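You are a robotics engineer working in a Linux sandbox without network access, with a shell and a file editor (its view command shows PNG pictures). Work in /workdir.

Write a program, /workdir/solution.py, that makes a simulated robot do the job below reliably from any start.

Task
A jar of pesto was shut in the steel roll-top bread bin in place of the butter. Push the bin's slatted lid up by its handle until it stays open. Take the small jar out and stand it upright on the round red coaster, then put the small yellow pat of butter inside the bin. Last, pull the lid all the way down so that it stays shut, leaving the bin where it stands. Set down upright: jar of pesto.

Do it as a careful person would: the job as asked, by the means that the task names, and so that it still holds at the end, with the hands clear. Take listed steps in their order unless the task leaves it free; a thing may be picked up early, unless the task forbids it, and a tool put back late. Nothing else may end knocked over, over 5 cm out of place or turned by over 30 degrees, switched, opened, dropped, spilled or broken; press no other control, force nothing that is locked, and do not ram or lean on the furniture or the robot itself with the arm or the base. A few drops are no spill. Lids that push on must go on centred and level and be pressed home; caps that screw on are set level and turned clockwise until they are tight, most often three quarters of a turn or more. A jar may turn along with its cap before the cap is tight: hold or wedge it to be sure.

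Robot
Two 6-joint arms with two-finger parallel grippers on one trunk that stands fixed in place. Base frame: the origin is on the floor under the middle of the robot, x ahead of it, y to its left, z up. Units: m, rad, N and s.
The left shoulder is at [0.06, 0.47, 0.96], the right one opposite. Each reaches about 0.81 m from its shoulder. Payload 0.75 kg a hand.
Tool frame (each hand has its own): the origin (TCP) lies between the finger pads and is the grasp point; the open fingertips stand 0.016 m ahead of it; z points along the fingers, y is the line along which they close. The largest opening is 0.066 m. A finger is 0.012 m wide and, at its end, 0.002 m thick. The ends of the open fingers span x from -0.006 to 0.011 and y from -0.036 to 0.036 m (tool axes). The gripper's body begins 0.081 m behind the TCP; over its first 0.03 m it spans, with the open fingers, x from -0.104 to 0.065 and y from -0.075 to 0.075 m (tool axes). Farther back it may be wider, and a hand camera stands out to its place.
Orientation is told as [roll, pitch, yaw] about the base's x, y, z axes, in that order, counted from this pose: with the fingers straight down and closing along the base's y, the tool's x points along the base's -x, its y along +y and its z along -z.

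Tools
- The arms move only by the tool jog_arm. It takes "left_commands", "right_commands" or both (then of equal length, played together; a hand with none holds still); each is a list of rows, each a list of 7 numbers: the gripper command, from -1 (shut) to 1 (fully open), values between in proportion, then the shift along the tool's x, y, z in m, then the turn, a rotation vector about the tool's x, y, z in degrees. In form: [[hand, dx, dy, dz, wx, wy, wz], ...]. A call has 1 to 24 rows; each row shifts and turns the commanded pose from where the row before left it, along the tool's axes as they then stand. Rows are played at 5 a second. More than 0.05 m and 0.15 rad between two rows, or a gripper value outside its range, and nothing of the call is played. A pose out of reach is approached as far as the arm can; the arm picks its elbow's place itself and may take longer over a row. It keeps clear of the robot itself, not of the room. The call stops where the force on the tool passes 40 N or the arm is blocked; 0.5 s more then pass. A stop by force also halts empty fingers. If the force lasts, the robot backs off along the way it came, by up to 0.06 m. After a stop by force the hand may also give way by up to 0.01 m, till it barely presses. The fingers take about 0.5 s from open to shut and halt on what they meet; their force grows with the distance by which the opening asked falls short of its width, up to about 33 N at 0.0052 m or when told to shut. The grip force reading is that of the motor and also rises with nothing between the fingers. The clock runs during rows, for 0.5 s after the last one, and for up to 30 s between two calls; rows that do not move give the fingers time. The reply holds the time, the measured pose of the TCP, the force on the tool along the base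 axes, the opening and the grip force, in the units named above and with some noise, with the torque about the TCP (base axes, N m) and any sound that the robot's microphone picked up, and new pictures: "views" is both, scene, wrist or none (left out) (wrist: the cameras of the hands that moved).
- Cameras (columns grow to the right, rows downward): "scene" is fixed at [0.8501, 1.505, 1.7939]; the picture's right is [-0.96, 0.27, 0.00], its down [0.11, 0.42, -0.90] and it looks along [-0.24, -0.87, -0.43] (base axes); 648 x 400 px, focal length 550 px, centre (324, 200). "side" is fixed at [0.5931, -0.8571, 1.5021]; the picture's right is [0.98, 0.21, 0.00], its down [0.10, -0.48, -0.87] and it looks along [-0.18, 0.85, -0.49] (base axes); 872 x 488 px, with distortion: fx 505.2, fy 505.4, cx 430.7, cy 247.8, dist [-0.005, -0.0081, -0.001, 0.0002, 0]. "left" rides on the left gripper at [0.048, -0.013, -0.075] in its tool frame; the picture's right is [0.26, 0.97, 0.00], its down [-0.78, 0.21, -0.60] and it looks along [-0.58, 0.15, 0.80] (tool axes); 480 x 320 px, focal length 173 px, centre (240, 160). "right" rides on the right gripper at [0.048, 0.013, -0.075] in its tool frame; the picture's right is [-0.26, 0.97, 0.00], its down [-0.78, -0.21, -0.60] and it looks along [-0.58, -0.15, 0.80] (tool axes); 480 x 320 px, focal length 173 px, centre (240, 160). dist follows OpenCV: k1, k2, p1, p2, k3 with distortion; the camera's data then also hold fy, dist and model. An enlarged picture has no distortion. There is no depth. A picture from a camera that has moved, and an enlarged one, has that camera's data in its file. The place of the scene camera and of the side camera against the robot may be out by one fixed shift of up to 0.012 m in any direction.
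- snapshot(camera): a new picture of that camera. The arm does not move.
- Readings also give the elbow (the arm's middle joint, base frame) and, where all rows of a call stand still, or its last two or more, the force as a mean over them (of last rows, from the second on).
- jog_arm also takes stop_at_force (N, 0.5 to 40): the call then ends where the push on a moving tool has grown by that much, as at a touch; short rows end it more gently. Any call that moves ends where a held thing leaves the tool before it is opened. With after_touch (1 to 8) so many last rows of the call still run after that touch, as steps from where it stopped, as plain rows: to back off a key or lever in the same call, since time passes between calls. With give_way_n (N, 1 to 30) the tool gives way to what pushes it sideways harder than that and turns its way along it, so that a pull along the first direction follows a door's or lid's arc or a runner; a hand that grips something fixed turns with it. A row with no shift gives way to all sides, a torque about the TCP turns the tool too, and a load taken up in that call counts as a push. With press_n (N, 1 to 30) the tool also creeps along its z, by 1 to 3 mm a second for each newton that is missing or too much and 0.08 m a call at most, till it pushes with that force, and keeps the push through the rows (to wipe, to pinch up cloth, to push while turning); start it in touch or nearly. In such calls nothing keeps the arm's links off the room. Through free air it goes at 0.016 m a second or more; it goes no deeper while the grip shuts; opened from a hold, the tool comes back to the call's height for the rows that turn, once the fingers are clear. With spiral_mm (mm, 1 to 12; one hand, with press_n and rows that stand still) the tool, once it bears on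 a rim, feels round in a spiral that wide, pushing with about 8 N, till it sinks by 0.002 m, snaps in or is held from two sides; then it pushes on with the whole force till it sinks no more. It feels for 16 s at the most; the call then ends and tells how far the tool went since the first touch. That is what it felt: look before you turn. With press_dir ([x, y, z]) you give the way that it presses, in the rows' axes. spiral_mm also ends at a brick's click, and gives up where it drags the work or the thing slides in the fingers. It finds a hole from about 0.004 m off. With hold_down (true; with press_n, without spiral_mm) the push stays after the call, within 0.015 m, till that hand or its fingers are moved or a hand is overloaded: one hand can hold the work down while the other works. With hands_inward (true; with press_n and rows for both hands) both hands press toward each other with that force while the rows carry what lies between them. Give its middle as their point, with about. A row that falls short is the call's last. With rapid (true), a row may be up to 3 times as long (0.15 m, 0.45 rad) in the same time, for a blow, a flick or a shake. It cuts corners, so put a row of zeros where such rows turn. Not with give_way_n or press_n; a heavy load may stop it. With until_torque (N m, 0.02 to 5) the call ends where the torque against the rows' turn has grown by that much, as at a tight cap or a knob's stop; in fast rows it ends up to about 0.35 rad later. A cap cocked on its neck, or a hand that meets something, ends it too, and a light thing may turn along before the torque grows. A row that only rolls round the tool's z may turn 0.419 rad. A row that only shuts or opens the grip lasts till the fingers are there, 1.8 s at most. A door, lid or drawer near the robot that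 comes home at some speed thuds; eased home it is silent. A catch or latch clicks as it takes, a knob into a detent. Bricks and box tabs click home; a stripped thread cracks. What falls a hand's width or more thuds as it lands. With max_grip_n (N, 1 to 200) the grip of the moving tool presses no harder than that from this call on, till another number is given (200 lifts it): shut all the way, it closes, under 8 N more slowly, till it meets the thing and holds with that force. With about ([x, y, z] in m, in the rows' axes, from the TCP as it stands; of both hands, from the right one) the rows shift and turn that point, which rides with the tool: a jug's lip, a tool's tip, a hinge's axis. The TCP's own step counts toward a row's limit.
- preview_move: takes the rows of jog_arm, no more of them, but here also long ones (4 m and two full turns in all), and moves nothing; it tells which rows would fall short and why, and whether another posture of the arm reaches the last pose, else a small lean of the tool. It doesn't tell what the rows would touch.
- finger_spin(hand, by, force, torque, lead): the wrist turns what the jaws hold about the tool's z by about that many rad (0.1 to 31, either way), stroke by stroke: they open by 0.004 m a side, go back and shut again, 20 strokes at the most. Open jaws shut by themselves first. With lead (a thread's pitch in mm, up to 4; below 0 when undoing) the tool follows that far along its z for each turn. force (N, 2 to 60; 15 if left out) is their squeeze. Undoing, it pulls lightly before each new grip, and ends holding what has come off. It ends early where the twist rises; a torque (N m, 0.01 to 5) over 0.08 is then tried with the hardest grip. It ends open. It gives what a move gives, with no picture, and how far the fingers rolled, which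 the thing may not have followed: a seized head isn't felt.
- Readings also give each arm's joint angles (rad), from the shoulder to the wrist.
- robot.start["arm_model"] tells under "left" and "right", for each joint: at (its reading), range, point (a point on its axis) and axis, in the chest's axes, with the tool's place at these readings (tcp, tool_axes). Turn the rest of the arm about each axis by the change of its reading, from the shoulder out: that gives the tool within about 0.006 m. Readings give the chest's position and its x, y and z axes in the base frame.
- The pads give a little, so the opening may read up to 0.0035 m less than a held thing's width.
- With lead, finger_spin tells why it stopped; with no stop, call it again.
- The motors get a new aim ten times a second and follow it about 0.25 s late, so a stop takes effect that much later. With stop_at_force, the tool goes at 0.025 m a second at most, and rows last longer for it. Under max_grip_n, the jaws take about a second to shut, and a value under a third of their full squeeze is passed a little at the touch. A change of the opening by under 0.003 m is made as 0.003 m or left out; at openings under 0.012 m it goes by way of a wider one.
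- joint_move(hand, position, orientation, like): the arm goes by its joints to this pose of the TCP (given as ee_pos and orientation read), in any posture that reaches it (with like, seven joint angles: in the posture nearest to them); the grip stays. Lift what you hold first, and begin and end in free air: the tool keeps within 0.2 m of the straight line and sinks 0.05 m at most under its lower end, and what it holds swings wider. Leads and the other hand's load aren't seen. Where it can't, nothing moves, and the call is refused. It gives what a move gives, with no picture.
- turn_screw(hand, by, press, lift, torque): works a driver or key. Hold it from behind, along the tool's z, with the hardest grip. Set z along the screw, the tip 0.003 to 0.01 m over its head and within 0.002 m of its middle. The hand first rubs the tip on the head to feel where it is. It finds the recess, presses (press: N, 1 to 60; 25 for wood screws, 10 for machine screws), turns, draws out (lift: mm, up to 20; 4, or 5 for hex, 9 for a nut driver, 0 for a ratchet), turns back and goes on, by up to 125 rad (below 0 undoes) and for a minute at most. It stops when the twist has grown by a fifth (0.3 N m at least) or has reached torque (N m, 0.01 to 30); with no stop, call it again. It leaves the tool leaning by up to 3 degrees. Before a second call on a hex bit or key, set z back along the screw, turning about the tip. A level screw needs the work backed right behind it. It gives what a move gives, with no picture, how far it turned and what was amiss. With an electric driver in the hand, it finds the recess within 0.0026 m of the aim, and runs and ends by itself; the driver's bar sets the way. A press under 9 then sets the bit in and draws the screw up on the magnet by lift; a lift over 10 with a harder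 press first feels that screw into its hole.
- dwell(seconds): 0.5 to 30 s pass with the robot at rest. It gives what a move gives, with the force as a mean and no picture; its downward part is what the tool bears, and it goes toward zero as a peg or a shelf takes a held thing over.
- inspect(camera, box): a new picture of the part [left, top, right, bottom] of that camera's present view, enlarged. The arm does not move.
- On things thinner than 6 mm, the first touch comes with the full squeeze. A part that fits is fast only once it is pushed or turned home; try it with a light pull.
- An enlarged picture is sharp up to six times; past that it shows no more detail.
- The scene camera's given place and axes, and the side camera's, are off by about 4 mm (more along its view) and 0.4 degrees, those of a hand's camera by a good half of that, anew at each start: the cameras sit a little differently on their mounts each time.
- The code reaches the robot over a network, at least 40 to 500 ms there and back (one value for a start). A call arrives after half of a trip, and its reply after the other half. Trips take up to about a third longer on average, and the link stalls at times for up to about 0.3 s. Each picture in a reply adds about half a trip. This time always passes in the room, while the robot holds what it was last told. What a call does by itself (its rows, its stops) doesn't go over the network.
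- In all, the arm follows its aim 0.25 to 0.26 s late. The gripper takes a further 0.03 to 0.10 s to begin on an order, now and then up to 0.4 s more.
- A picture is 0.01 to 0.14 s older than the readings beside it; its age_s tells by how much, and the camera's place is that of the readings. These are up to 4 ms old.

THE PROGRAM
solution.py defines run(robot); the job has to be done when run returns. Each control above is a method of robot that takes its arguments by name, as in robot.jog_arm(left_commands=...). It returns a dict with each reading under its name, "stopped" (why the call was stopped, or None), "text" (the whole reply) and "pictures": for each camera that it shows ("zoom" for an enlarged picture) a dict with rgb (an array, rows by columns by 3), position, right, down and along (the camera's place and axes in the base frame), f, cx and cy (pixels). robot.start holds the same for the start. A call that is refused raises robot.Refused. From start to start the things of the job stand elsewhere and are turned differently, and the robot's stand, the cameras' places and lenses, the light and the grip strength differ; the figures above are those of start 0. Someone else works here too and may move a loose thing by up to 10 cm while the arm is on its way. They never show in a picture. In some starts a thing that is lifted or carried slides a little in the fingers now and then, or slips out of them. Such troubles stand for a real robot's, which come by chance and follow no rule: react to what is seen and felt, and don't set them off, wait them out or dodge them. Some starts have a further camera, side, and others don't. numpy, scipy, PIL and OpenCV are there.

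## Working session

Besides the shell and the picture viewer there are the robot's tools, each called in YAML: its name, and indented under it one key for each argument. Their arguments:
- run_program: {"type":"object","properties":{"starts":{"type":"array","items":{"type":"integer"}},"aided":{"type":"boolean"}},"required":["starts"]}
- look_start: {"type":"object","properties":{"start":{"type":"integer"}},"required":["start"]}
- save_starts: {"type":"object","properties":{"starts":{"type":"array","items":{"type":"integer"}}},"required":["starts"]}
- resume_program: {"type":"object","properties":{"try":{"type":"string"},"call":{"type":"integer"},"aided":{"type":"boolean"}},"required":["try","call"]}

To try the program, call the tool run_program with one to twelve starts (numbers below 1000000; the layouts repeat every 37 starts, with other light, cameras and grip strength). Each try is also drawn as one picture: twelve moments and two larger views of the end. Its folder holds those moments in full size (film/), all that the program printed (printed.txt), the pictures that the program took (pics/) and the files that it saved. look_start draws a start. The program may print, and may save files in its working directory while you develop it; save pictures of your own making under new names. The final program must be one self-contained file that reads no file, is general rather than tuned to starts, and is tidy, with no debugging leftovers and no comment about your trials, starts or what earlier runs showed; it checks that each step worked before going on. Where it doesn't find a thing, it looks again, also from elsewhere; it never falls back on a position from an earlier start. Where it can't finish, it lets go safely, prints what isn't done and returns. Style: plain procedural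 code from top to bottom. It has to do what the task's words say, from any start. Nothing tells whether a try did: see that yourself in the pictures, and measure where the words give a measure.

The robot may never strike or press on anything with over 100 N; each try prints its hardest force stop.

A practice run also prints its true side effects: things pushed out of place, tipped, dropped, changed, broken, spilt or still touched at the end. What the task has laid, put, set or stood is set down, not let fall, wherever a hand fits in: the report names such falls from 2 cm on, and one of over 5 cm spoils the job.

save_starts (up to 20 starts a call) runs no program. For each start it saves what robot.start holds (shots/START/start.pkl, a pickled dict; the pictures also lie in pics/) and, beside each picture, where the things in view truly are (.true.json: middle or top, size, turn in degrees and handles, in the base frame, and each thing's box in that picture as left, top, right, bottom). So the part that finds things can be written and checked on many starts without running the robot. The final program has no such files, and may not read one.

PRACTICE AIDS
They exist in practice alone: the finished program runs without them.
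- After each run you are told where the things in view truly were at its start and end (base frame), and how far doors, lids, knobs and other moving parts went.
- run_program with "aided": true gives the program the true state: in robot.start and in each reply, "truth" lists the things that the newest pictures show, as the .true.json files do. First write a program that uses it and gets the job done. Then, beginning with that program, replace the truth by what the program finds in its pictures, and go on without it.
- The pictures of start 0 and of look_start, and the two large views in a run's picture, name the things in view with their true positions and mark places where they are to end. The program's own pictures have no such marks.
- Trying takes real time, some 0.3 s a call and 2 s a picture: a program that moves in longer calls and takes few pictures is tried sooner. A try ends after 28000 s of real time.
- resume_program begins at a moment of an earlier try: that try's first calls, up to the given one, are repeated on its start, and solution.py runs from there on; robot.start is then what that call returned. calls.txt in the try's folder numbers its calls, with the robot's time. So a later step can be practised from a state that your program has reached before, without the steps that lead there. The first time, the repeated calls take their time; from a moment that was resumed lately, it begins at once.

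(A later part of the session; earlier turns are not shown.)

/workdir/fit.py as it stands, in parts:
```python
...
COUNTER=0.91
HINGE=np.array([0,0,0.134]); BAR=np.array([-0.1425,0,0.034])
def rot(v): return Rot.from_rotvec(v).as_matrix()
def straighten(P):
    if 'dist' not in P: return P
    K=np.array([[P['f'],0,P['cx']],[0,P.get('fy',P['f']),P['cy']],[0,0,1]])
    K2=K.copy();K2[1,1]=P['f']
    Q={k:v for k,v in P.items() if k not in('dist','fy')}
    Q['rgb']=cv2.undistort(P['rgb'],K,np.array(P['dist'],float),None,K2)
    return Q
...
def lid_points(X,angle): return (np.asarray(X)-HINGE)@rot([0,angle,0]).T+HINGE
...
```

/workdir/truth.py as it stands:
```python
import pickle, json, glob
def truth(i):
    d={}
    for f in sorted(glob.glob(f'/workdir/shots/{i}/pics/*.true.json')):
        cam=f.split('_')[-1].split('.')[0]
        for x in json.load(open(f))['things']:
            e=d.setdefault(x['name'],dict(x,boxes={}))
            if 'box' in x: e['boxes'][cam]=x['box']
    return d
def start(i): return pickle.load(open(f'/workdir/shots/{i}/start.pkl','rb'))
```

View /workdir/v/a.png

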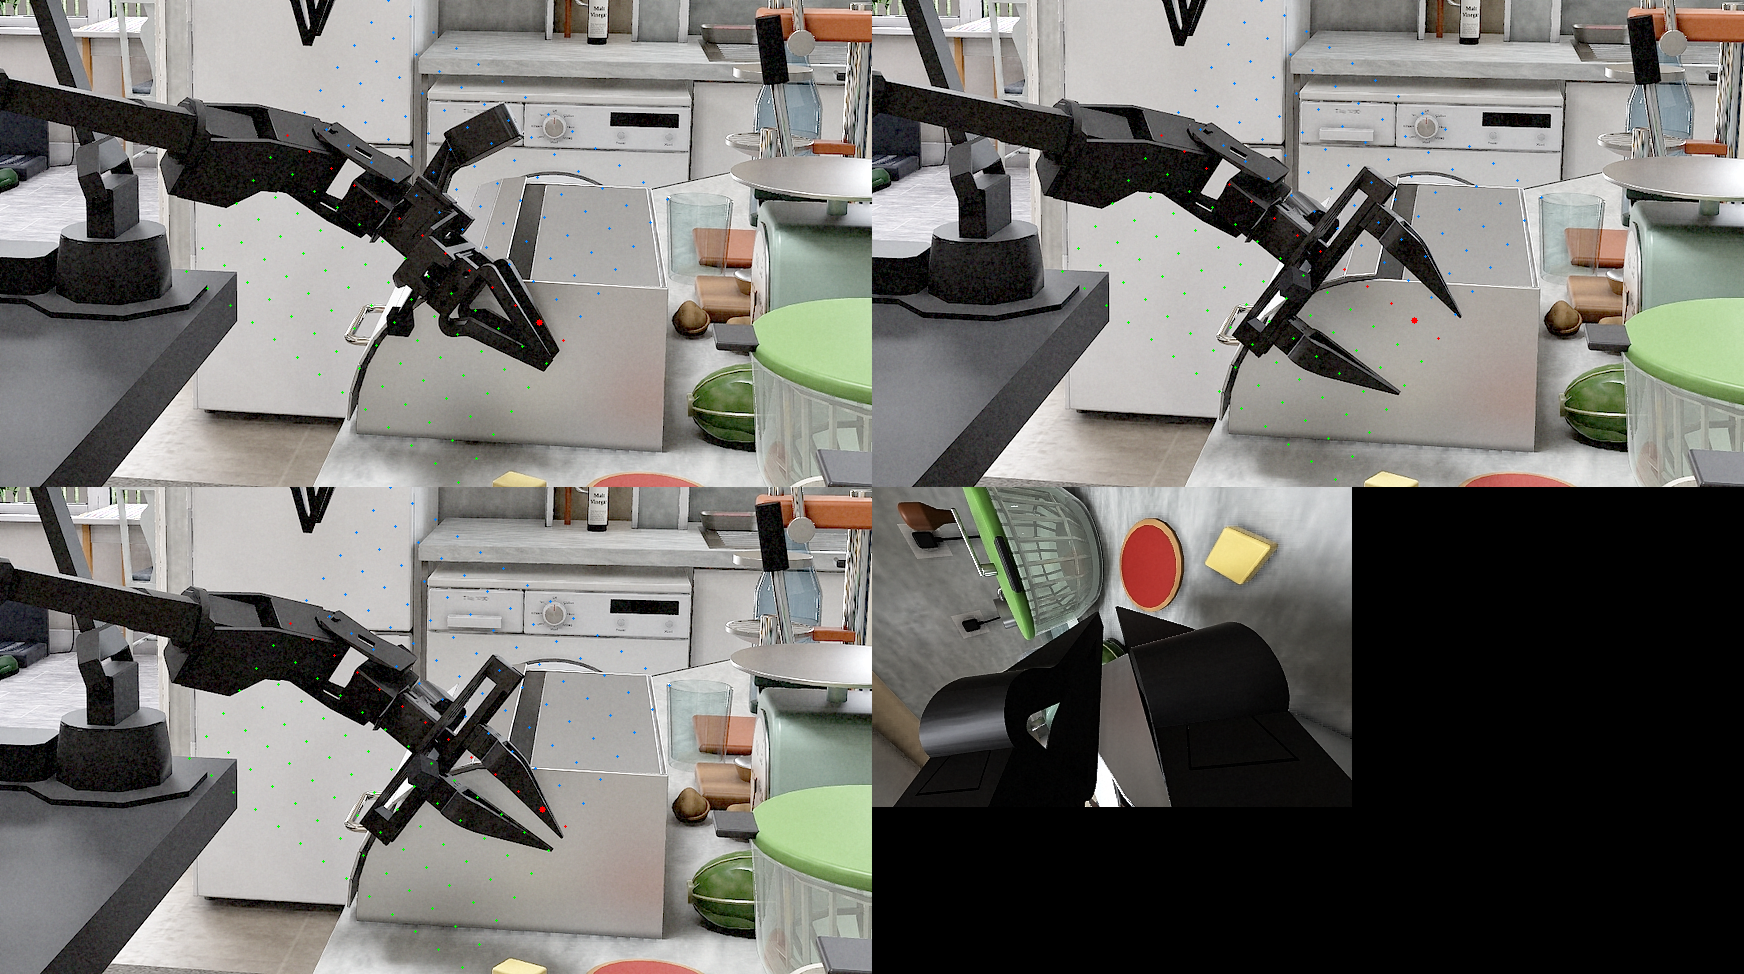

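```bash
cd /workdir; cat > geo.py <<'E'
import numpy as np
from scipy.spatial.transform import Rotation as Rot
from fit import rot, COUNTER, HINGE, BAR, lid_points
R0=np.diag([-1.,1,-1])
SH={'left':np.array([.06,.47,.96]),'right':np.array([.06,-.47,.96])}
UP,FORE,HAND,KINK=0.3058,0.3,0.1997,0.1958
def tool(az,pitch,roll=0):
    return Rot.from_euler('ZY',[az,pitch-90],degrees=True).as_matrix()@R0@rot([0,0,np.radians(roll)])
E0=np.array([[0,0,1.],[0,1,0],[-1,0,0]])  # tool axes with all wrist joints zero, forearm along x
def fk(h,q):
    sg=1 if h=='right' else -1
    A=rot([0,0,sg*q[0]])
    el=SH[h]+A@rot([0,q[1]+KINK,0])@[0,0,UP]
    F=A@rot([0,q[1]+q[2]-np.pi/2,0])
    R=F@rot([sg*q[3],0,0])@rot([0,q[4],0])@rot([sg*q[5],0,0])@E0
    return el+F[:,0]*FORE+R[:,2]*HAND,R
def ik(h,p,R,near):
    sg=1 if h=='right' else -1
    w=p-HAND*R[:,2]-SH[h];d=np.linalg.norm(w)
    bend=np.arccos(np.clip((d*d-UP**2-FORE**2)/(2*UP*FORE),-1,1))
    az=np.arctan2(w[1],w[0])
    q1=np.arctan2(np.hypot(w[0],w[1]),w[2])-np.arctan2(FORE*np.sin(bend),UP+FORE*np.cos(bend))-KINK
    q2=bend+KINK
    M=(rot([0,0,az])@rot([0,q1+q2-np.pi/2,0])).T@R@E0.T
    b=np.arccos(np.clip(M[0,0],-1,1));a=np.arctan2(M[1,0],-M[2,0]);c=np.arctan2(M[0,1],M[0,2])
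    best=None
    for s in(np.array([sg*az,q1,q2,sg*a,b,sg*c]),np.array([sg*az,q1,q2,sg*a+np.pi,-b,sg*c+np.pi])):
        s[3:]=(s[3:]-near[3:]+np.pi)%(2*np.pi)-np.pi+near[3:]
        if best is None or abs(s-near).sum()<abs(best-near).sum(): best=s
    return best
def box(x,y,z,step=0.012):
    g=[np.linspace(a,b,max(2,int(np.ceil(abs(b-a)/step))+1)) for a,b in(x,y,z)]
    return np.stack(np.meshgrid(*g),-1).reshape(-1,3)
def hand_points(h,w):
    P=[]
    for z in np.linspace(0.016,-0.08,9):
        xw=np.interp(z,[-.08,-.06,-.045,.016],[.012,.02,.029,.006]);yi=np.interp(z,[-.08,.016],[.005,0]);yo=np.interp(z,[-.08,-.045,.016],[.025,.024,.002])
        P+=[[x,s*(w/2+y),z] for x in(-xw,0,xw) for y in(yi,yo) for s in(-1,1)]
    c=0.013 if h=='right' else -0.013
    return np.vstack([P,box((-.032,.032),(-.075,.075),(-.111,-.081),0.016),box((.04,.065),(c-.012,c+.012),(-.095,-.07)),box((-.104,-.05),(-.022,.022),(-.125,-.075),.02),box((-.035,.035),(-.04,.04),(-.24,-.12),.03)])
def bin_gap(X,angle):
    "distance of points in the bin's frame from the bin and the counter"
    x,y,z=X.T;y=np.abs(y)
    prof=np.where(x<0,np.hypot(x,np.maximum(z-.01,0))-.116,np.maximum(z-.127,x-.112))
    wall=np.hypot(np.maximum(prof,0),np.maximum(np.abs(y-.178)-.005,0))
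    side=np.maximum(y-.183,0)
    roof=np.sqrt(np.maximum(np.abs(x-.0625)-.0495,0)**2+(z-.123)**2+side**2)
    back=np.sqrt((x-.106)**2+np.maximum(z-.125,0)**2+side**2)
    floor=np.hypot(np.maximum(-.15-x,0),np.maximum(z-np.where((y<.19)&(x>-.125),.006,0),0))
    l=lid_points(X,-angle)-[-.005,0,.011]
    a=np.clip(np.arctan2(l[:,2],-l[:,0]),0,np.pi/2)
    lid=np.sqrt((l[:,0]+.117*np.cos(a))**2+(l[:,2]-.119*np.sin(a))**2+side**2)
    return np.min([wall,roof,back,floor,lid],0)
E
cat > t6.py <<'E'
from geo import *
from truth import *
import pickle
log=pickle.load(open('runs/004_start2/log.pkl','rb'))
for o in log[1::2]:
    for h in('left','right'):
        q=np.delete(o[h+'_joint angles'],2);p,R=fk(h,q);Rm=Rot.from_euler('xyz',o[h+'_orientation']).as_matrix()@R0
        print(h,np.round((p-o[h+'_ee_pos'])*1e3,1),np.round(np.degrees(Rot.from_matrix(R@Rm.T).as_rotvec()),2),np.round(ik(h,p,R,q)-q,4).any())
near=np.array([0,0,1.5,0,1,0])
def best(h,p,Rb,tb,w,pitches,skip=0.):
    H=hand_points(h,w);H=H[H[:,2]<0.02-skip];out=[]
    v=p-SH[h];az0=np.degrees(np.arctan2(v[1],v[0]))
    for pitch in pitches:
        for da in np.arange(-40,21,5)*(1 if h=='right' else -1):
            R=tool(az0+da,pitch);q=ik(h,p,R,near)
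            g=bin_gap((H@R.T+p-tb)@Rb,np.radians(100)).min()
            out.append((min(g/0.015,(q[2]-0.5)/0.3),g,q[2],pitch,da,q[4],q[3]))
    return np.round(max(out),3)
np.set_printoptions(suppress=True,linewidth=200)
for i in range(37):
    d=truth(i);L=d['bread bin lid'];yaw=np.arctan2(-L['axis'][0],L['axis'][1]);Rb=rot([0,0,yaw]);tb=np.array([*L['pivot'][:2],COUNTER])
    j=Rb@[-.048,-.07,.05]+tb;c=np.array(d['cork coaster']['centre'])+[0,0,.047]
    print(i,np.round(tb[:2],2),'jarR',best('right',j,Rb,tb,.066,range(5,50,5))[1:],'coastL',best('left',c,Rb,tb,.066,range(5,70,5))[1:4],'butR',best('right',Rb@[-.075,-.1,.024]+tb,Rb,tb,.035,range(20,70,5),0.03)[1:5])
E
python3 t6.py
```

```text
left [-0.2 -0.1  0.3] [-0.09 -0.07 -0.09] False
right [ 0.1  0.2 -0.4] [0.05 0.14 0.15] False
left [-0.3 -0.1 -0.1] [-0.01  0.1  -0.1 ] False
right [ 0.1 -0.  -0.3] [ 0.05  0.14 -0.08] False
left [-0.6  0.1  0.3] [ 0.    0.01 -0.1 ] False
right [ 0.1  0.4 -0.3] [0.05 0.14 0.04] False
left [ 0.3 -0.1 -0.3] [-0.01  0.03 -0.1 ] False
right [-0.4 -0.1  0.8] [ 0.06 -0.02  0.03] False
left [ 0.  -0.3  0.6] [-0.08 -0.06 -0.11] False
right [-0.1 -0.3 -0.2] [-0.13 -0.    0.03] False
0 [0.61 0.1 ] jarR [  0.019   0.84   25.    -35.      0.796  -1.132] coastL [ 0.035  0.196 35.   ] butR [  0.018   0.898  45.    -35.   ]
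1 [0.61 0.2 ] jarR [ 0.     0.754  5.     0.    -0.165  0.   ] coastL [ 0.016  0.806 25.   ] butR [  0.009   0.606  30.    -25.   ]
2 [0.61 0.15] jarR [  0.005   0.701  15.    -30.      0.679  -1.36 ] coastL [ 0.033  0.196 45.   ] butR [  0.013   0.846  35.    -30.   ]
3 [0.61 0.2 ] jarR [ 0.     0.754  5.     0.    -0.165  0.   ] coastL [ 0.012  0.755 20.   ] butR [  0.009   0.606  30.    -25.   ]
4 [0.56 0.05] jarR [  0.03    1.178  35.    -40.      0.867  -1.002] coastL [ 0.     0.196 65.   ] butR [  0.02    1.271  50.    -40.   ]
5 [0.61 0.15] jarR [  0.005   0.701  15.    -30.      0.679  -1.36 ] coastL [ 0.003  0.531 15.   ] butR [  0.013   0.846  35.    -30.   ]
6 [0.54 0.03] jarR [  0.027   1.292  40.    -40.      0.865  -0.904] coastL [ 0.035  0.196 35.   ] butR [  0.018   1.494  45.    -40.   ]
7 [0.56 0.05] jarR [  0.03    1.178  35.    -40.      0.867  -1.002] coastL [ 0.033  0.196 50.   ] butR [  0.02    1.271  50.    -40.   ]
8 [0.59 0.14] jarR [  0.003   0.622  15.    -40.      0.901  -1.337] coastL [ 0.003  0.196 15.   ] butR [  0.013   0.823  35.    -40.   ]
9 [0.54 0.17] jarR [  0.013   0.738  20.    -40.      0.896  -1.248] coastL [0.    0.872 5.   ] butR [  0.016   0.875  40.    -40.   ]
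10 [0.56 0.05] jarR [  0.03    1.178  35.    -40.      0.867  -1.002] coastL [ 0.     0.196 65.   ] butR [  0.02    1.271  50.    -40.   ]
11 [0.56 0.2 ] jarR [  0.      0.606  15.    -30.      0.689  -1.304] coastL [ 0.01   0.761 45.   ] butR [  0.011   0.765  30.    -35.   ]
12 [0.54 0.16] jarR [  0.015   0.817  25.    -35.      0.8    -1.122] coastL [0.    0.604 5.   ] butR [  0.016   0.877  45.    -35.   ]
13 [0.55 0.02] jarR [  0.03    1.404  35.    -35.      0.739  -1.071] coastL [ 0.011  0.196 65.   ] butR [  0.023   1.353  55.    -40.   ]
14 [0.56 0.15] jarR [  0.013   0.739  20.    -40.      0.896  -1.248] coastL [ 0.035  0.196 35.   ] butR [  0.016   0.876  40.    -40.   ]
15 [0.54 0.05] jarR [  0.03    1.216  35.    -40.      0.86   -1.014] coastL [ 0.026  0.196 65.   ] butR [  0.021   1.305  50.    -40.   ]
16 [0.55 0.06] jarR [  0.03    1.188  35.    -40.      0.865  -1.005] coastL [ 0.007  0.196 65.   ] butR [  0.021   1.28   50.    -40.   ]
17 [0.56 0.2 ] jarR [  0.      0.606  15.    -30.      0.689  -1.304] coastL [ 0.008  0.595 20.   ] butR [  0.011   0.765  30.    -35.   ]
18 [0.56 0.15] jarR [  0.013   0.739  20.    -40.      0.896  -1.248] coastL [0.    0.694 5.   ] butR [  0.016   0.876  40.    -40.   ]
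19 [0.56 0.2 ] jarR [  0.      0.606  15.    -30.      0.689  -1.304] coastL [ 0.035  0.196 35.   ] butR [  0.011   0.765  30.    -35.   ]
20 [0.56 0.05] jarR [  0.03    1.178  35.    -40.      0.867  -1.002] coastL [ 0.035  0.196 35.   ] butR [  0.02    1.271  50.    -40.   ]
21 [0.56 0.05] jarR [  0.03    1.178  35.    -40.      0.867  -1.002] coastL [ 0.033  0.196 50.   ] butR [  0.02    1.271  50.    -40.   ]
22 [0.55 0.05] jarR [  0.02    1.076  45.    -40.      0.955  -0.724] coastL [ 0.003  0.196 65.   ] butR [  0.016   1.434  40.    -40.   ]
23 [0.56 0.2 ] jarR [  0.      0.606  15.    -30.      0.689  -1.304] coastL [0.    0.898 5.   ] butR [  0.011   0.765  30.    -35.   ]
24 [0.56 0.15] jarR [  0.013   0.739  20.    -40.      0.896  -1.248] coastL [ 0.035  0.196 35.   ] butR [  0.016   0.876  40.    -40.   ]
25 [0.53 0.13] jarR [  0.016   0.822  35.    -40.      0.95   -0.894] coastL [ 0.035  0.196 35.   ] butR [  0.016   1.123  40.    -40.   ]
26 [0.56 0.15] jarR [  0.013   0.739  20.    -40.      0.896  -1.248] coastL [ 0.035  0.196 35.   ] butR [  0.016   0.876  40.    -40.   ]
27 [0.56 0.16] jarR [  0.013   0.792  20.    -35.      0.786  -1.259] coastL [ 0.007  0.64  20.   ] butR [  0.016   0.895  40.    -35.   ]
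28 [0.56 0.05] jarR [  0.03    1.178  35.    -40.      0.867  -1.002] coastL [ 0.     0.196 65.   ] butR [  0.02    1.271  50.    -40.   ]
29 [0.56 0.25] jarR [ 0.     0.625  5.     0.    -0.1    0.   ] coastL [ 0.029  1.07  35.   ] butR [  0.002   0.538  20.    -30.   ]
30 [0.53 0.15] jarR [  0.021   0.93   25.    -35.      0.781  -1.172] coastL [ 0.019  0.196 65.   ] butR [  0.018   0.981  45.    -35.   ]
31 [0.56 0.05] jarR [  0.03    1.178  35.    -40.      0.867  -1.002] coastL [ 0.011  0.196 65.   ] butR [  0.02    1.271  50.    -40.   ]
32 [0.56 0.25] jarR [ 0.     0.625  5.     0.    -0.1    0.   ] coastL [ 0.005  0.742 55.   ] butR [  0.002   0.538  20.    -30.   ]
33 [0.56 0.05] jarR [  0.03    1.178  35.    -40.      0.867  -1.002] coastL [ 0.007  0.196 65.   ] butR [  0.02    1.271  50.    -40.   ]
34 [0.56 0.15] jarR [  0.013   0.739  20.    -40.      0.896  -1.248] coastL [ 0.035  0.196 35.   ] butR [  0.016   0.876  40.    -40.   ]
35 [0.56 0.15] jarR [  0.013   0.739  20.    -40.      0.896  -1.248] coastL [ 0.035  0.196 35.   ] butR [  0.016   0.876  40.    -40.   ]
36 [0.61 0.1 ] jarR [  0.019   0.84   25.    -35.      0.796  -1.132] coastL [ 0.035  0.196 35.   ] butR [  0.018   0.898  45.    -35.   ]
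```

```bash
cd /workdir; python3 - <<'E'
src=open('fit.py').read().split('def straighten')[0]+open('geo.py').read().split('def box')[0].replace('from fit import rot, COUNTER, HINGE, BAR, lid_points','')
src+='''
import pickle
def pose(o,h): return np.array(o[h+'_ee_pos']),Rot.from_euler('xyz',o[h+'_orientation']).as_matrix()@R0
def run(robot):
    o=robot.start;rng=np.random.default_rng(int(o['pictures']['scene']['f']));log=[]
    H=('left','right')
    cmd={h:pose(o,h) for h in H};qc={h:np.delete(o[h+'_joint angles'],2) for h in H}
    for it in range(40):
        tg={}
        for h in H:
            s=1 if h=='left' else -1
            while True:
                if it%4==0:
                    q=np.array([rng.uniform(-.3,.35),rng.uniform(-.3,.8),rng.uniform(.7,2),rng.uniform(-1,1),rng.uniform(.3,1.3),rng.uniform(-1,1)])
                else: q=qc[h]+rng.uniform(-1,1,6)*[.03,.05,.06,.05,.05,.05]
                p,R=fk(h,q)
                if 1.07<p[2]<1.25 and 0.3<p[0]<0.68 and s*p[1]>0.25 and q[2]>0.65: break
            tg[h]=q
        n=int(max(np.abs(tg[h]-qc[h]).max() for h in H)/0.06)+2
        rs={h:[] for h in H}
        for h in H:
            for k in range(1,n+1):
                p,R=fk(h,qc[h]+(tg[h]-qc[h])*k/n);p0,Ra=cmd[h]
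                rs[h].append([1,*(Ra.T@(p-p0)).tolist(),*np.degrees(Rot.from_matrix(Ra.T@R).as_rotvec()).tolist()]);cmd[h]=p,R
            rs[h]+=[[1,0,0,0,0,0,0]]*2;qc[h]=tg[h]
        for i in range(0,n+2,24):
            try: o=robot.jog_arm(left_commands=rs['left'][i:i+24],right_commands=rs['right'][i:i+24])
            except robot.Refused as e: print(e);pickle.dump(log,open('log.pkl','wb'));return
            if o['stopped']:
                print(it,o['stopped'][:80]);break
        if o['stopped']:
            pickle.dump(log,open('log.pkl','wb'));return
        log.append({h:(qc[h],np.delete(o[h+'_joint angles'],2),o[h+'_wrist_force'],o['stopped']) for h in H})
    pickle.dump(log,open('log.pkl','wb'))
'''
open('solution.py','w').write(src)
E
```

```text
(no output)
```

run_program:
  starts: [0,36,37]
  aided: true

```text
start 0: the program ran to its end; ended at 100 s after 45 calls; force stops 0; side effects: none; picture: runs/007_start0/film.png
truly, at the start (base frame, m): bread bin lid middle [0.523, 0.1, 0.992], turned to -0.0 degrees (shut 0.0, open 105.0); jar of pesto middle [0.56, 0.03, 0.951], turned -90.0 degrees; cork coaster middle [0.694, -0.229, 0.912], turned 158.0 degrees; butter pat middle [0.692, -0.325, 0.917], turned 23.0 degrees
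truly, at the end (base frame, m): bread bin lid middle [0.523, 0.1, 0.992], turned to -0.0 degrees (shut 0.0, open 105.0); jar of pesto middle [0.56, 0.03, 0.951], turned -90.0 degrees; cork coaster middle [0.694, -0.229, 0.912], turned 158.0 degrees; butter pat middle [0.692, -0.325, 0.917], turned 23.0 degrees; nut cracker lever middle [0.831, 0.284, 1.138], turned to -0.0 degrees (shut 0.0, open 80.0); nut cracker ram middle [0.83, 0.32, 1.035], slid to -0.0 (shut 0.0, open 0.035); juice glass middle [0.775, 0.428, 0.953], turned -90.0 degrees; citrus press lever middle [0.855, 0.486, 1.287], turned to -0.0 degrees (shut 0.0, open 80.0); walnut middle [0.759, 0.225, 0.924], turned -90.0 degrees; citrus press ram middle [0.855, 0.55, 1.129], slid to -0.0 (shut 0.0, open 0.046); nut cracker middle [0.855, 0.32, 0.98], turned -90.0 degrees; walnut middle [0.829, 0.236, 0.924], turned 32.0 degrees; walnut middle [0.802, 0.184, 0.923], turned -37.0 degrees; bread bin middle [0.606, 0.1, 0.973], turned -90.0 degrees; pasta roller gap dial middle [0.602, -0.761, 0.985], turned to 0.0 degrees (shut 0.0, open 120.0); orange half middle [0.865, 0.428, 0.927], turned -90.0 degrees
truly, parts that move: bread bin lid turns from 0 (shut) to 105 (open) degrees: -0 at the start, -0 to -0 on the way, -0 at the end; butter churn crank turns from 0 (shut) to 360 (open) degrees: -0 at the start, -0 to -0 on the way, -0 at the end; butter churn lid turns from 0 (shut) to 115 (open) degrees: -0 at the start, -0 to -0 on the way, -0 at the end; citrus press ram slides from 0 (shut) to 46 (open) mm: -0 at the start, -0 to -0 on the way, -0 at the end; salad spinner crank turns from 0 (shut) to 360 (open) degrees: -0 at the start, -0 to -0 on the way, -0 at the end; citrus press lever turns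 from 0 (shut) to 80 (open) degrees: -0 at the start, -0 to -0 on the way, -0 at the end; butter churn dasher turns from 0 (shut) to 360 (open) degrees: -0 at the start, -0 to -0 on the way, -0 at the end; salad spinner lid turns from 0 (shut) to 100 (open) degrees: -0 at the start, -0 to -0 on the way, -0 at the end

start 36: the program ran to its end; ended at 103 s after 44 calls; force stops 0; side effects: none; picture: runs/007_start36/film.png
truly, at the start (base frame, m): bread bin lid middle [0.523, 0.1, 0.992], turned to -0.0 degrees (shut 0.0, open 105.0); jar of pesto middle [0.56, 0.03, 0.951], turned -90.0 degrees; cork coaster middle [0.561, -0.231, 0.912], turned 142.0 degrees; butter pat middle [0.665, -0.222, 0.917], turned -172.0 degrees
truly, at the end (base frame, m): bread bin lid middle [0.523, 0.1, 0.992], turned to -0.0 degrees (shut 0.0, open 105.0); jar of pesto middle [0.56, 0.03, 0.951], turned -90.0 degrees; cork coaster middle [0.561, -0.231, 0.912], turned 142.0 degrees; butter pat middle [0.665, -0.222, 0.917], turned -172.0 degrees; pasta roller gap dial middle [0.602, -0.761, 0.985], turned to 0.0 degrees (shut 0.0, open 120.0); pasta roller back roller middle [0.618, -0.87, 0.998], turned to 0.0 degrees (shut 0.0, open 360.0); pasta roller crank middle [0.601, -0.901, 0.998], turned to 0.0 degrees (shut 0.0, open 360.0); nut cracker lever middle [0.831, 0.284, 1.138], turned to -0.0 degrees (shut 0.0, open 80.0); nut cracker ram middle [0.83, 0.32, 1.035], slid to -0.0 (shut 0.0, open 0.035); juice glass middle [0.775, 0.428, 0.953], turned -90.0 degrees; water jug middle [0.804, -0.649, 0.973], turned -150.0 degrees; walnut middle [0.759, 0.225, 0.924], turned -90.0 degrees; batter jug middle [0.834, -0.789, 0.95], turned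 -150.0 degrees; bread bin middle [0.606, 0.1, 0.973], turned -90.0 degrees; citrus press lever middle [0.855, 0.486, 1.287], turned to -0.0 degrees (shut 0.0, open 80.0); citrus press ram middle [0.855, 0.55, 1.129], slid to -0.0 (shut 0.0, open 0.046)
truly, parts that move: bread bin lid turns from 0 (shut) to 105 (open) degrees: -0 at the start, -0 to -0 on the way, -0 at the end; butter churn lid turns from 0 (shut) to 115 (open) degrees: -0 at the start, -0 to -0 on the way, -0 at the end; butter churn crank turns from 0 (shut) to 360 (open) degrees: -0 at the start, -0 to -0 on the way, -0 at the end; butter churn dasher turns from 0 (shut) to 360 (open) degrees: -0 at the start, -0 to -0 on the way, -0 at the end; citrus press ram slides from 0 (shut) to 46 (open) mm: -0 at the start, -0 to -0 on the way, -0 at the end; pasta roller gap dial turns from 0 (shut) to 120 (open) degrees: 0 at the start, 0 to 0 on the way, 0 at the end; salad spinner crank turns from 0 (shut) to 360 (open) degrees: -0 at the start, -0 to -0 on the way, -0 at the end; citrus press lever turns from 0 (shut) to 80 (open) degrees: -0 at the start, -0 to -0 on the way, -0 at the end

start 37: the program ran to its end; ended at 100 s after 45 calls; force stops 0; side effects: none; picture: runs/007_start37/film.png
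truly, at the start (base frame, m): bread bin lid middle [0.523, 0.1, 0.992], turned to -0.0 degrees (shut 0.0, open 105.0); jar of pesto middle [0.56, 0.03, 0.951], turned -90.0 degrees; cork coaster middle [0.694, -0.229, 0.912], turned 158.0 degrees; butter pat middle [0.692, -0.325, 0.917], turned 23.0 degrees
truly, at the end (base frame, m): bread bin lid middle [0.523, 0.1, 0.992], turned to -0.0 degrees (shut 0.0, open 105.0); jar of pesto middle [0.56, 0.03, 0.951], turned -90.0 degrees; cork coaster middle [0.694, -0.229, 0.912], turned 158.0 degrees; butter pat middle [0.692, -0.325, 0.917], turned 23.0 degrees; nut cracker lever middle [0.831, 0.284, 1.138], turned to -0.0 degrees (shut 0.0, open 80.0); nut cracker ram middle [0.83, 0.32, 1.035], slid to -0.0 (shut 0.0, open 0.035); juice glass middle [0.775, 0.428, 0.953], turned -90.0 degrees; citrus press lever middle [0.855, 0.486, 1.287], turned to -0.0 degrees (shut 0.0, open 80.0); walnut middle [0.759, 0.225, 0.924], turned -90.0 degrees; citrus press ram middle [0.855, 0.55, 1.129], slid to -0.0 (shut 0.0, open 0.046); nut cracker middle [0.855, 0.32, 0.98], turned -90.0 degrees; walnut middle [0.829, 0.236, 0.924], turned 32.0 degrees; walnut middle [0.802, 0.184, 0.923], turned -37.0 degrees; pasta roller gap dial middle [0.602, -0.761, 0.985], turned to 0.0 degrees (shut 0.0, open 120.0); bread bin middle [0.606, 0.1, 0.973], turned -90.0 degrees; orange half middle [0.865, 0.428, 0.927], turned -90.0 degrees
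truly, parts that move: bread bin lid turns from 0 (shut) to 105 (open) degrees: -0 at the start, -0 to -0 on the way, -0 at the end; butter churn crank turns from 0 (shut) to 360 (open) degrees: -0 at the start, -0 to -0 on the way, -0 at the end; butter churn lid turns from 0 (shut) to 115 (open) degrees: -0 at the start, -0 to -0 on the way, -0 at the end; citrus press ram slides from 0 (shut) to 46 (open) mm: -0 at the start, -0 to -0 on the way, -0 at the end; salad spinner crank turns from 0 (shut) to 360 (open) degrees: -0 at the start, -0 to -0 on the way, -0 at the end; citrus press lever turns from 0 (shut) to 80 (open) degrees: -0 at the start, -0 to -0 on the way, -0 at the end; butter churn dasher turns from 0 (shut) to 360 (open) degrees: -0 at the start, -0 to -0 on the way, -0 at the end; salad spinner lid turns from 0 (shut) to 100 (open) degrees: -0 at the start, -0 to -0 on the way, -0 at the end
```

```bash
cd /workdir; cat > t7.py <<'E'
from geo import *
import pickle
np.set_printoptions(suppress=True,precision=1,linewidth=200)
def grav(h,q):
    p,R=fk(h,q);sg=1 if h=='right' else -1
    A=rot([0,0,sg*q[0]]);el=SH[h]+A@rot([0,q[1]+KINK,0])@[0,0,UP];w=p-HAND*R[:,2];c=w+0.1*R[:,2]
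    r=lambda X:(A.T@(X-SH[h]))[0]
    F=A@rot([0,q[1]+q[2]-np.pi/2,0])
    ax4=F[:,0]*sg;ax5=F@rot([sg*q[3],0,0])[:,1]
    t=np.cross(c-w,[0,0,-1])
    return [0,r((el+w)/2+ (c-w)*0.3),r((w+c)/2)-r(el),t@ax4,t@ax5,np.cross(-R[:,0],[0,0,-1])@R[:,2]*sg*.1]
for r in('0','36','37'):
    log=pickle.load(open(f'runs/007_start{r}/log.pkl','rb'))
    for h in('left','right'):
        qc=np.array([l[h][0] for l in log]);qm=np.array([l[h][1] for l in log]);g=np.array([grav(h,q) for q in qm])
        e=(qm-qc)[1:];d=np.diff(qm,axis=0);o=''
        for j in range(6):
            k=np.abs(d[:,j])>0.006
            A=np.c_[np.sign(d[k,j]),g[1:][k,j],np.sign(d[k,j])*np.abs(g[1:][k,j])*0,np.ones(k.sum())*0]
            c=np.linalg.lstsq(A,e[k,j],rcond=None)[0]
            o+=f' | n{k.sum()} fr {c[0]*1e3:5.1f} g {c[1]*1e3:5.1f} res {np.std(e[k,j]-A@c)*1e3:.1f}'
        print(r,h[0],o)
        if r=='0' and h=='left':
            for i in range(16): print(e[i]*1e3,d[i]*1e3,np.round(g[i+1],2).tolist(),log[i+1][h][2])
        print('   maxF',max((round(np.linalg.norm(l[h][2])),round(l[h][1][2],2)) for l in log))
E
python3 t7.py
```

```text
0 l  | n30 fr  -2.6 g   0.0 res 2.9 | n23 fr -16.9 g  52.6 res 3.5 | n32 fr  -6.1 g  -6.3 res 5.1 | n33 fr  -2.5 g 106.4 res 5.7 | n33 fr  -1.4 g  95.1 res 3.3 | n31 fr  -3.2 g  21.3 res 4.4
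[-4.3 20.5 -6.3  9.4  6.9 -7.4] [ 6.  2. 49.  2. 23. 21.] [0.0, 0.31, 0.33, 0.03, 0.08, -0.06] [-1.8, 0.2, -4.9]
[ 0.9 -1.3 -6.1 -1.9  8.7 -1.1] [ 0.  5.  0. 36.  0.  0.] [0.0, 0.32, 0.33, 0.03, 0.08, -0.06] [-9.1, -3.1, -2.9]
[-3.9 40.3 -3.9  6.9  7.8  1. ] [ 19.   0.  -9.  -8.  47. -21.] [0.0, 0.32, 0.32, 0.03, 0.08, -0.06] [3.5, 1.4, -6.6]
[-1.1 32.1 -6.  -3.4  5.7  2.3] [ 105. -288.  808. -547. -539. -321.] [0.0, 0.24, 0.34, 0.03, 0.04, -0.09] [17.6, 2.5, 2.5]
[-0.6 31.7 -4.9 -3.9 -1.4  5.9] [  0. -10.  58.  19.   3. -37.] [0.0, 0.23, 0.33, 0.03, 0.04, -0.09] [17.0, 2.5, -0.4]
[-2.  26.1 -3.7  2.6  3.4 -2.3] [ 26.   0.  26. -26.  16.  -2.] [0.0, 0.23, 0.33, 0.03, 0.04, -0.08] [15.8, 2.8, 2.0]
[-6.  11.7  9.1  7.1 -5.9 -2.2] [ 12.   0.   0. -14.  21. -19.] [0.0, 0.23, 0.33, 0.03, 0.04, -0.08] [-6.0, 1.4, -5.6]
[-1.6  5.6 -9.7 -4.1 15.4 -0.3] [-208.  345. -988. 1456.  468. 1663.] [0.0, 0.33, 0.32, -0.04, 0.08, 0.09] [-21.8, -9.1, -14.5]
[-4.8 -0.  -9.1 -2.8 10.4  6. ] [ 14.  35.   9.  14. -35. -40.] [0.0, 0.34, 0.33, -0.04, 0.08, 0.09] [-4.2, -0.7, 2.1]
[-7.1  4.6 -6.2  3.7  8.9 -0.5] [ 19.   5. -35.  30.  42. -38.] [0.0, 0.34, 0.32, -0.04, 0.08, 0.09] [-19.9, -4.3, -11.6]
[ -7.9  45.8 -19.6   2.2  11.6  -3.2] [14. -1.  9. -4. 28. 17.] [0.0, 0.34, 0.32, -0.04, 0.07, 0.09] [22.5, 6.9, 8.3]
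[-4.7 25.6 -9.5  3.4  1.5 -1.2] [ 238. -561.  549. -688.  131. -691.] [0.0, 0.17, 0.32, 0.01, 0.07, -0.0] [15.7, 0.9, 9.9]
[-3.  -8.8 -8.5  9.2  2.4 -1.7] [-28.  14.   6. -36.  48. -45.] [0.0, 0.18, 0.32, 0.02, 0.07, -0.01] [0.7, -0.6, 5.9]
[-7.3 21.5  7.5  2.9  3.8 -9.8] [ 17.  -8. -41.   1.  51.   5.] [0.0, 0.17, 0.31, 0.02, 0.07, -0.01] [3.2, 1.0, -5.7]
[-6.4 11.6 -9.5  3.1  2.7 -7.2] [19.  0. 13. -3. 14. 35.] [0.0, 0.17, 0.31, 0.02, 0.07, -0.01] [9.2, 0.1, 8.2]
[-1.6 -7.1  6.1 -8.6  4.7  5.6] [ 238.  302.  -32.  375.  -77. -478.] [0.0, 0.27, 0.32, -0.02, 0.05, 0.0] [-10.7, 2.8, -2.9]
   maxF (28, np.float64(0.85))
0 r  | n32 fr  -1.6 g   0.0 res 1.7 | n23 fr -17.1 g  54.8 res 2.5 | n34 fr  -6.8 g  -9.7 res 5.2 | n35 fr  -1.9 g 107.7 res 5.2 | n32 fr  -3.1 g  97.5 res 4.2 | n34 fr  -2.3 g  48.1 res 6.2
   maxF (25, np.float64(1.01))
36 l  | n32 fr  -1.4 g   0.0 res 2.4 | n24 fr -15.5 g  55.4 res 2.4 | n32 fr  -5.1 g  -5.3 res 3.4 | n37 fr  -2.1 g  68.0 res 5.3 | n30 fr  -4.1 g  89.8 res 3.8 | n33 fr  -1.7 g  50.8 res 3.1
   maxF (17, np.float64(1.44))
36 r  | n29 fr  -2.7 g   0.0 res 2.2 | n20 fr -18.6 g  52.7 res 3.3 | n36 fr  -2.9 g  -8.7 res 5.0 | n33 fr  -2.2 g  90.6 res 5.1 | n35 fr  -2.0 g  76.2 res 4.3 | n36 fr  -0.4 g  25.7 res 4.2
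   maxF (30, np.float64(0.84))
37 l  | n31 fr  -2.4 g   0.0 res 2.4 | n23 fr -18.0 g  51.7 res 3.3 | n34 fr  -4.9 g  -3.5 res 5.6 | n33 fr   0.0 g 117.3 res 4.7 | n36 fr  -2.0 g  95.6 res 4.3 | n35 fr  -3.7 g  24.2 res 5.0
   maxF (28, np.float64(0.86))
37 r  | n32 fr  -1.7 g   0.0 res 2.1 | n23 fr -17.4 g  49.6 res 3.3 | n31 fr  -7.3 g  -0.4 res 4.4 | n35 fr  -1.4 g  46.5 res 5.4 | n33 fr  -2.4 g  76.3 res 3.9 | n34 fr  -3.5 g  -9.5 res 5.9
   maxF (24, np.float64(1.01))
```

```bash
cd /workdir; cat > t8.py <<'E'
from geo import *
from truth import *
np.set_printoptions(suppress=True,precision=2,linewidth=200)
def bar_tool(az,pitch,side):
    "fingers close square to the bar; az: slant toward the bar's length"
    p=np.radians(pitch);a=np.radians(az)
    y=side*np.array([np.sin(p),0,np.cos(p)]);z=np.cos(a)*np.array([np.cos(p),0,-np.sin(p)])+np.sin(a)*np.array([0,1,0])
    return np.c_[np.cross(y,z),y,z]
bins=[]
for i in range(37):
    L=truth(i)['bread bin lid'];bins.append((rot([0,0,np.arctan2(-L['axis'][0],L['axis'][1])]),np.array([*L['pivot'][:2],COUNTER])))
for side in(1,-1):
  for az in(-25,-15,0):
    for p0,p1 in((15,35),(10,30),(25,25),(20,40)):
        Q=[];G=[]
        for Rb,tb in bins:
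            q=np.array([1,0,2,-2,.7,0.5 if side==1 else 3.5]);qq=[];gg=[]
            for th in np.radians(np.linspace(0,104,14)):
                R=bar_tool(az,p0+(p1-p0)*th/1.83,side);p=lid_points(BAR,th)-0.003*R[:,2]
                q=ik('left',Rb@p+tb,Rb@R,q);qq.append(q)
                if len(Q)==0: gg.append(bin_gap(hand_points('left',0.012)@R.T+p,th).min())
            Q.append(qq);G+=gg
        Q=np.array(Q)
        print(side,az,p0,p1,'min',Q.min((0,1)),'max',Q.max((0,1)),'gap',round(min(G),3),'step',np.abs(np.diff(Q,axis=1)).max().round(2))
print(bar_tool(0,20,1),tool(0,20,90))
E
python3 t8.py
```

```text
1 -25 15 35 min [ 0.44 -0.44  0.7  -3.04  0.08 -1.47] max [1.23 0.52 2.59 0.16 1.06 1.62] gap 0.005 step 1.08
1 -25 10 30 min [ 0.45 -0.45  0.84 -3.03  0.08 -1.5 ] max [1.24 0.55 2.61 0.15 1.04 1.59] gap 0.004 step 1.06
1 -25 25 25 min [ 0.46 -0.44  0.94 -3.08  0.08 -1.53] max [1.22 0.47 2.54 0.15 0.85 1.72] gap 0.002 step 1.06
1 -25 20 40 min [ 0.43 -0.44  0.52 -3.05  0.06 -1.44] max [1.22 0.56 2.56 0.18 1.2  1.67] gap 0.006 step 1.29
1 -15 15 35 min [ 0.55 -0.4   0.2  -2.61  0.36 -1.19] max [ 1.28  0.75  2.54 -0.18  1.41  1.33] gap 0.006 step 0.42
1 -15 10 30 min [ 0.56 -0.4   0.51 -2.65  0.37 -1.14] max [ 1.29  0.62  2.56 -0.25  1.23  1.36] gap 0.005 step 0.33
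1 -15 25 25 min [ 0.58 -0.4   0.69 -2.45  0.35 -1.07] max [ 1.26  0.53  2.48 -0.35  1.11  1.2 ] gap 0.003 step 0.25
1 -15 20 40 min [ 0.53 -0.39  0.2  -2.55  0.35 -1.21] max [ 1.26  0.73  2.51 -0.12  1.47  1.28] gap 0.006 step 0.37
1 0 15 35 min [ 0.69 -0.27  0.2  -2.08  0.75 -0.91] max [ 1.31  0.81  2.4  -0.55  1.61  1.02] gap 0.007 step 0.5
1 0 10 30 min [ 0.7  -0.27  0.2  -2.16  0.77 -0.81] max [ 1.32  0.81  2.42 -0.66  1.56  1.11] gap 0.007 step 0.46
1 0 25 25 min [ 0.72 -0.27  0.2  -1.82  0.69 -0.7 ] max [ 1.3   0.82  2.35 -0.78  1.52  0.77] gap 0.006 step 0.24
1 0 20 40 min [ 0.67 -0.27  0.2  -1.97  0.72 -0.99] max [ 1.3   0.81  2.38 -0.47  1.67  0.91] gap 0.007 step 0.51
-1 -25 15 35 min [ 0.44 -0.44  0.7  -3.04  0.08  1.67] max [1.23 0.52 2.59 0.16 1.06 4.76] gap 0.005 step 1.08
-1 -25 10 30 min [ 0.45 -0.45  0.84 -3.03  0.08  1.64] max [1.24 0.55 2.61 0.15 1.04 4.73] gap 0.004 step 1.06
-1 -25 25 25 min [ 0.46 -0.44  0.94 -3.08  0.08  1.61] max [1.22 0.47 2.54 0.15 0.85 4.86] gap 0.002 step 1.06
-1 -25 20 40 min [ 0.43 -0.44  0.52 -3.05  0.06  1.7 ] max [1.22 0.56 2.56 0.18 1.2  4.81] gap 0.006 step 1.29
-1 -15 15 35 min [ 0.55 -0.4   0.2  -2.61  0.36  1.96] max [ 1.28  0.75  2.54 -0.18  1.41  4.47] gap 0.006 step 0.42
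-1 -15 10 30 min [ 0.56 -0.4   0.51 -2.65  0.37  2.  ] max [ 1.29  0.62  2.56 -0.25  1.23  4.5 ] gap 0.005 step 0.33
-1 -15 25 25 min [ 0.58 -0.4   0.69 -2.45  0.35  2.07] max [ 1.26  0.53  2.48 -0.35  1.11  4.34] gap 0.003 step 0.25
-1 -15 20 40 min [ 0.53 -0.39  0.2  -2.55  0.35  1.93] max [ 1.26  0.73  2.51 -0.12  1.47  4.42] gap 0.006 step 0.37
-1 0 15 35 min [ 0.69 -0.27  0.2  -2.08  0.75  2.23] max [ 1.31  0.81  2.4  -0.55  1.61  4.16] gap 0.007 step 0.5
-1 0 10 30 min [ 0.7  -0.27  0.2  -2.16  0.77  2.33] max [ 1.32  0.81  2.42 -0.66  1.56  4.25] gap 0.007 step 0.46
-1 0 25 25 min [ 0.72 -0.27  0.2  -1.82  0.69  2.45] max [ 1.3   0.82  2.35 -0.78  1.52  3.92] gap 0.006 step 0.24
-1 0 20 40 min [ 0.67 -0.27  0.2  -1.97  0.72  2.15] max [ 1.3   0.81  2.38 -0.47  1.67  4.05] gap 0.007 step 0.51
[[-0.    0.34  0.94]
 [ 1.    0.    0.  ]
 [ 0.    0.94 -0.34]] [[-0.    0.34  0.94]
 [ 1.    0.    0.  ]
 [-0.    0.94 -0.34]]
```

```bash
cd /workdir; python3 - <<'E'
s=open('t8.py').read().split('for side in')[0]
s+='''
for o0,o1,lim in((25,8,35),(22,5,35),(30,10,30),(25,12,40)):
    for p0,p1 in((15,35),(15,30),(20,32),(10,28)):
        Q=[];G=[];A=[]
        for Rb,tb in bins:
            q=np.array([1,0,2,-2,.7,0.5]);qq=[]
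            for th in np.radians(np.linspace(0,104,14)):
                v=lid_points(BAR,th)-Rb.T@(SH['left']-tb)
                az=max(-lim,np.degrees(np.arctan2(v[1],v[0]))+np.interp(th,[1.0,1.8],[o0,o1]));A.append(az)
                R=bar_tool(az,p0+(p1-p0)*th/1.83,1);p=lid_points(BAR,th)-0.003*R[:,2]
                q=ik('left',Rb@p+tb,Rb@R,q);qq.append(q)
                if len(Q)in(0,13): G.append(bin_gap(hand_points('left',0.012)@R.T+p,th).min())
            Q.append(qq)
        Q=np.array(Q)
        print(o0,o1,p0,p1,'min',Q.min((0,1)),'max',Q.max((0,1)),'gap',round(min(G),3),'step',np.abs(np.diff(Q,axis=1)).max().round(2),round(min(A)),round(max(A)))
'''
open('t8.py','w').write(s)
E
python3 t8.py
```

```text
25 8 15 35 min [ 0.51 -0.35  0.93 -2.23  0.51 -1.22] max [ 1.17  0.48  2.48 -0.09  0.94  1.22] gap 0.002 step 0.23 -35 -3
25 8 15 30 min [ 0.52 -0.36  1.02 -2.23  0.48 -1.18] max [ 1.18  0.48  2.48 -0.16  0.94  1.22] gap 0.0 step 0.23 -35 -3
25 8 20 32 min [ 0.52 -0.35  0.98 -2.18  0.5  -1.2 ] max [ 1.17  0.46  2.45 -0.13  0.82  1.18] gap 0.001 step 0.21 -35 -3
25 8 10 28 min [ 0.53 -0.36  1.05 -2.28  0.45 -1.16] max [ 1.19  0.52  2.5  -0.2   1.07  1.24] gap 0.0 step 0.25 -35 -3
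22 5 15 35 min [ 0.48 -0.37  0.93 -2.34  0.45 -1.3 ] max [1.17 0.48 2.5  0.02 0.91 1.28] gap 0.002 step 0.26 -35 -6
22 5 15 30 min [ 0.49 -0.38  1.02 -2.34  0.42 -1.29] max [ 1.17  0.48  2.51 -0.05  0.91  1.28] gap 0.0 step 0.27 -35 -6
22 5 20 32 min [ 0.48 -0.37  0.98 -2.29  0.45 -1.3 ] max [ 1.16  0.45  2.48 -0.02  0.78  1.26] gap 0.001 step 0.24 -35 -6
22 5 10 28 min [ 0.49 -0.38  1.05 -2.38  0.38 -1.28] max [ 1.18  0.51  2.53 -0.07  1.05  1.3 ] gap 0.0 step 0.3 -35 -6
30 10 15 35 min [ 0.53 -0.31  0.83 -2.07  0.61 -1.17] max [ 1.21  0.51  2.43 -0.15  0.99  1.11] gap 0.005 step 0.21 -30 2
30 10 15 30 min [ 0.54 -0.32  0.94 -2.07  0.55 -1.12] max [ 1.21  0.51  2.43 -0.23  0.99  1.11] gap 0.002 step 0.21 -30 2
30 10 20 32 min [ 0.54 -0.31  0.9  -2.    0.59 -1.14] max [ 1.2   0.48  2.41 -0.19  0.88  1.06] gap 0.003 step 0.2 -30 2
30 10 10 28 min [ 0.55 -0.32  0.98 -2.13  0.52 -1.09] max [ 1.22  0.54  2.46 -0.27  1.11  1.15] gap 0.001 step 0.23 -30 2
25 12 15 35 min [ 0.55 -0.35  0.96 -2.23  0.54 -1.12] max [ 1.17  0.48  2.48 -0.2   0.94  1.22] gap 0.001 step 0.21 -39 -3
25 12 15 30 min [ 0.56 -0.35  1.07 -2.23  0.51 -1.06] max [ 1.18  0.48  2.48 -0.29  0.94  1.22] gap 0.001 step 0.2 -39 -3
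25 12 20 32 min [ 0.56 -0.35  1.03 -2.18  0.53 -1.09] max [ 1.17  0.46  2.45 -0.25  0.82  1.18] gap 0.0 step 0.19 -39 -3
25 12 10 28 min [ 0.57 -0.35  1.11 -2.28  0.49 -1.03] max [ 1.19  0.52  2.5  -0.34  1.07  1.24] gap 0.0 step 0.21 -39 -3
```

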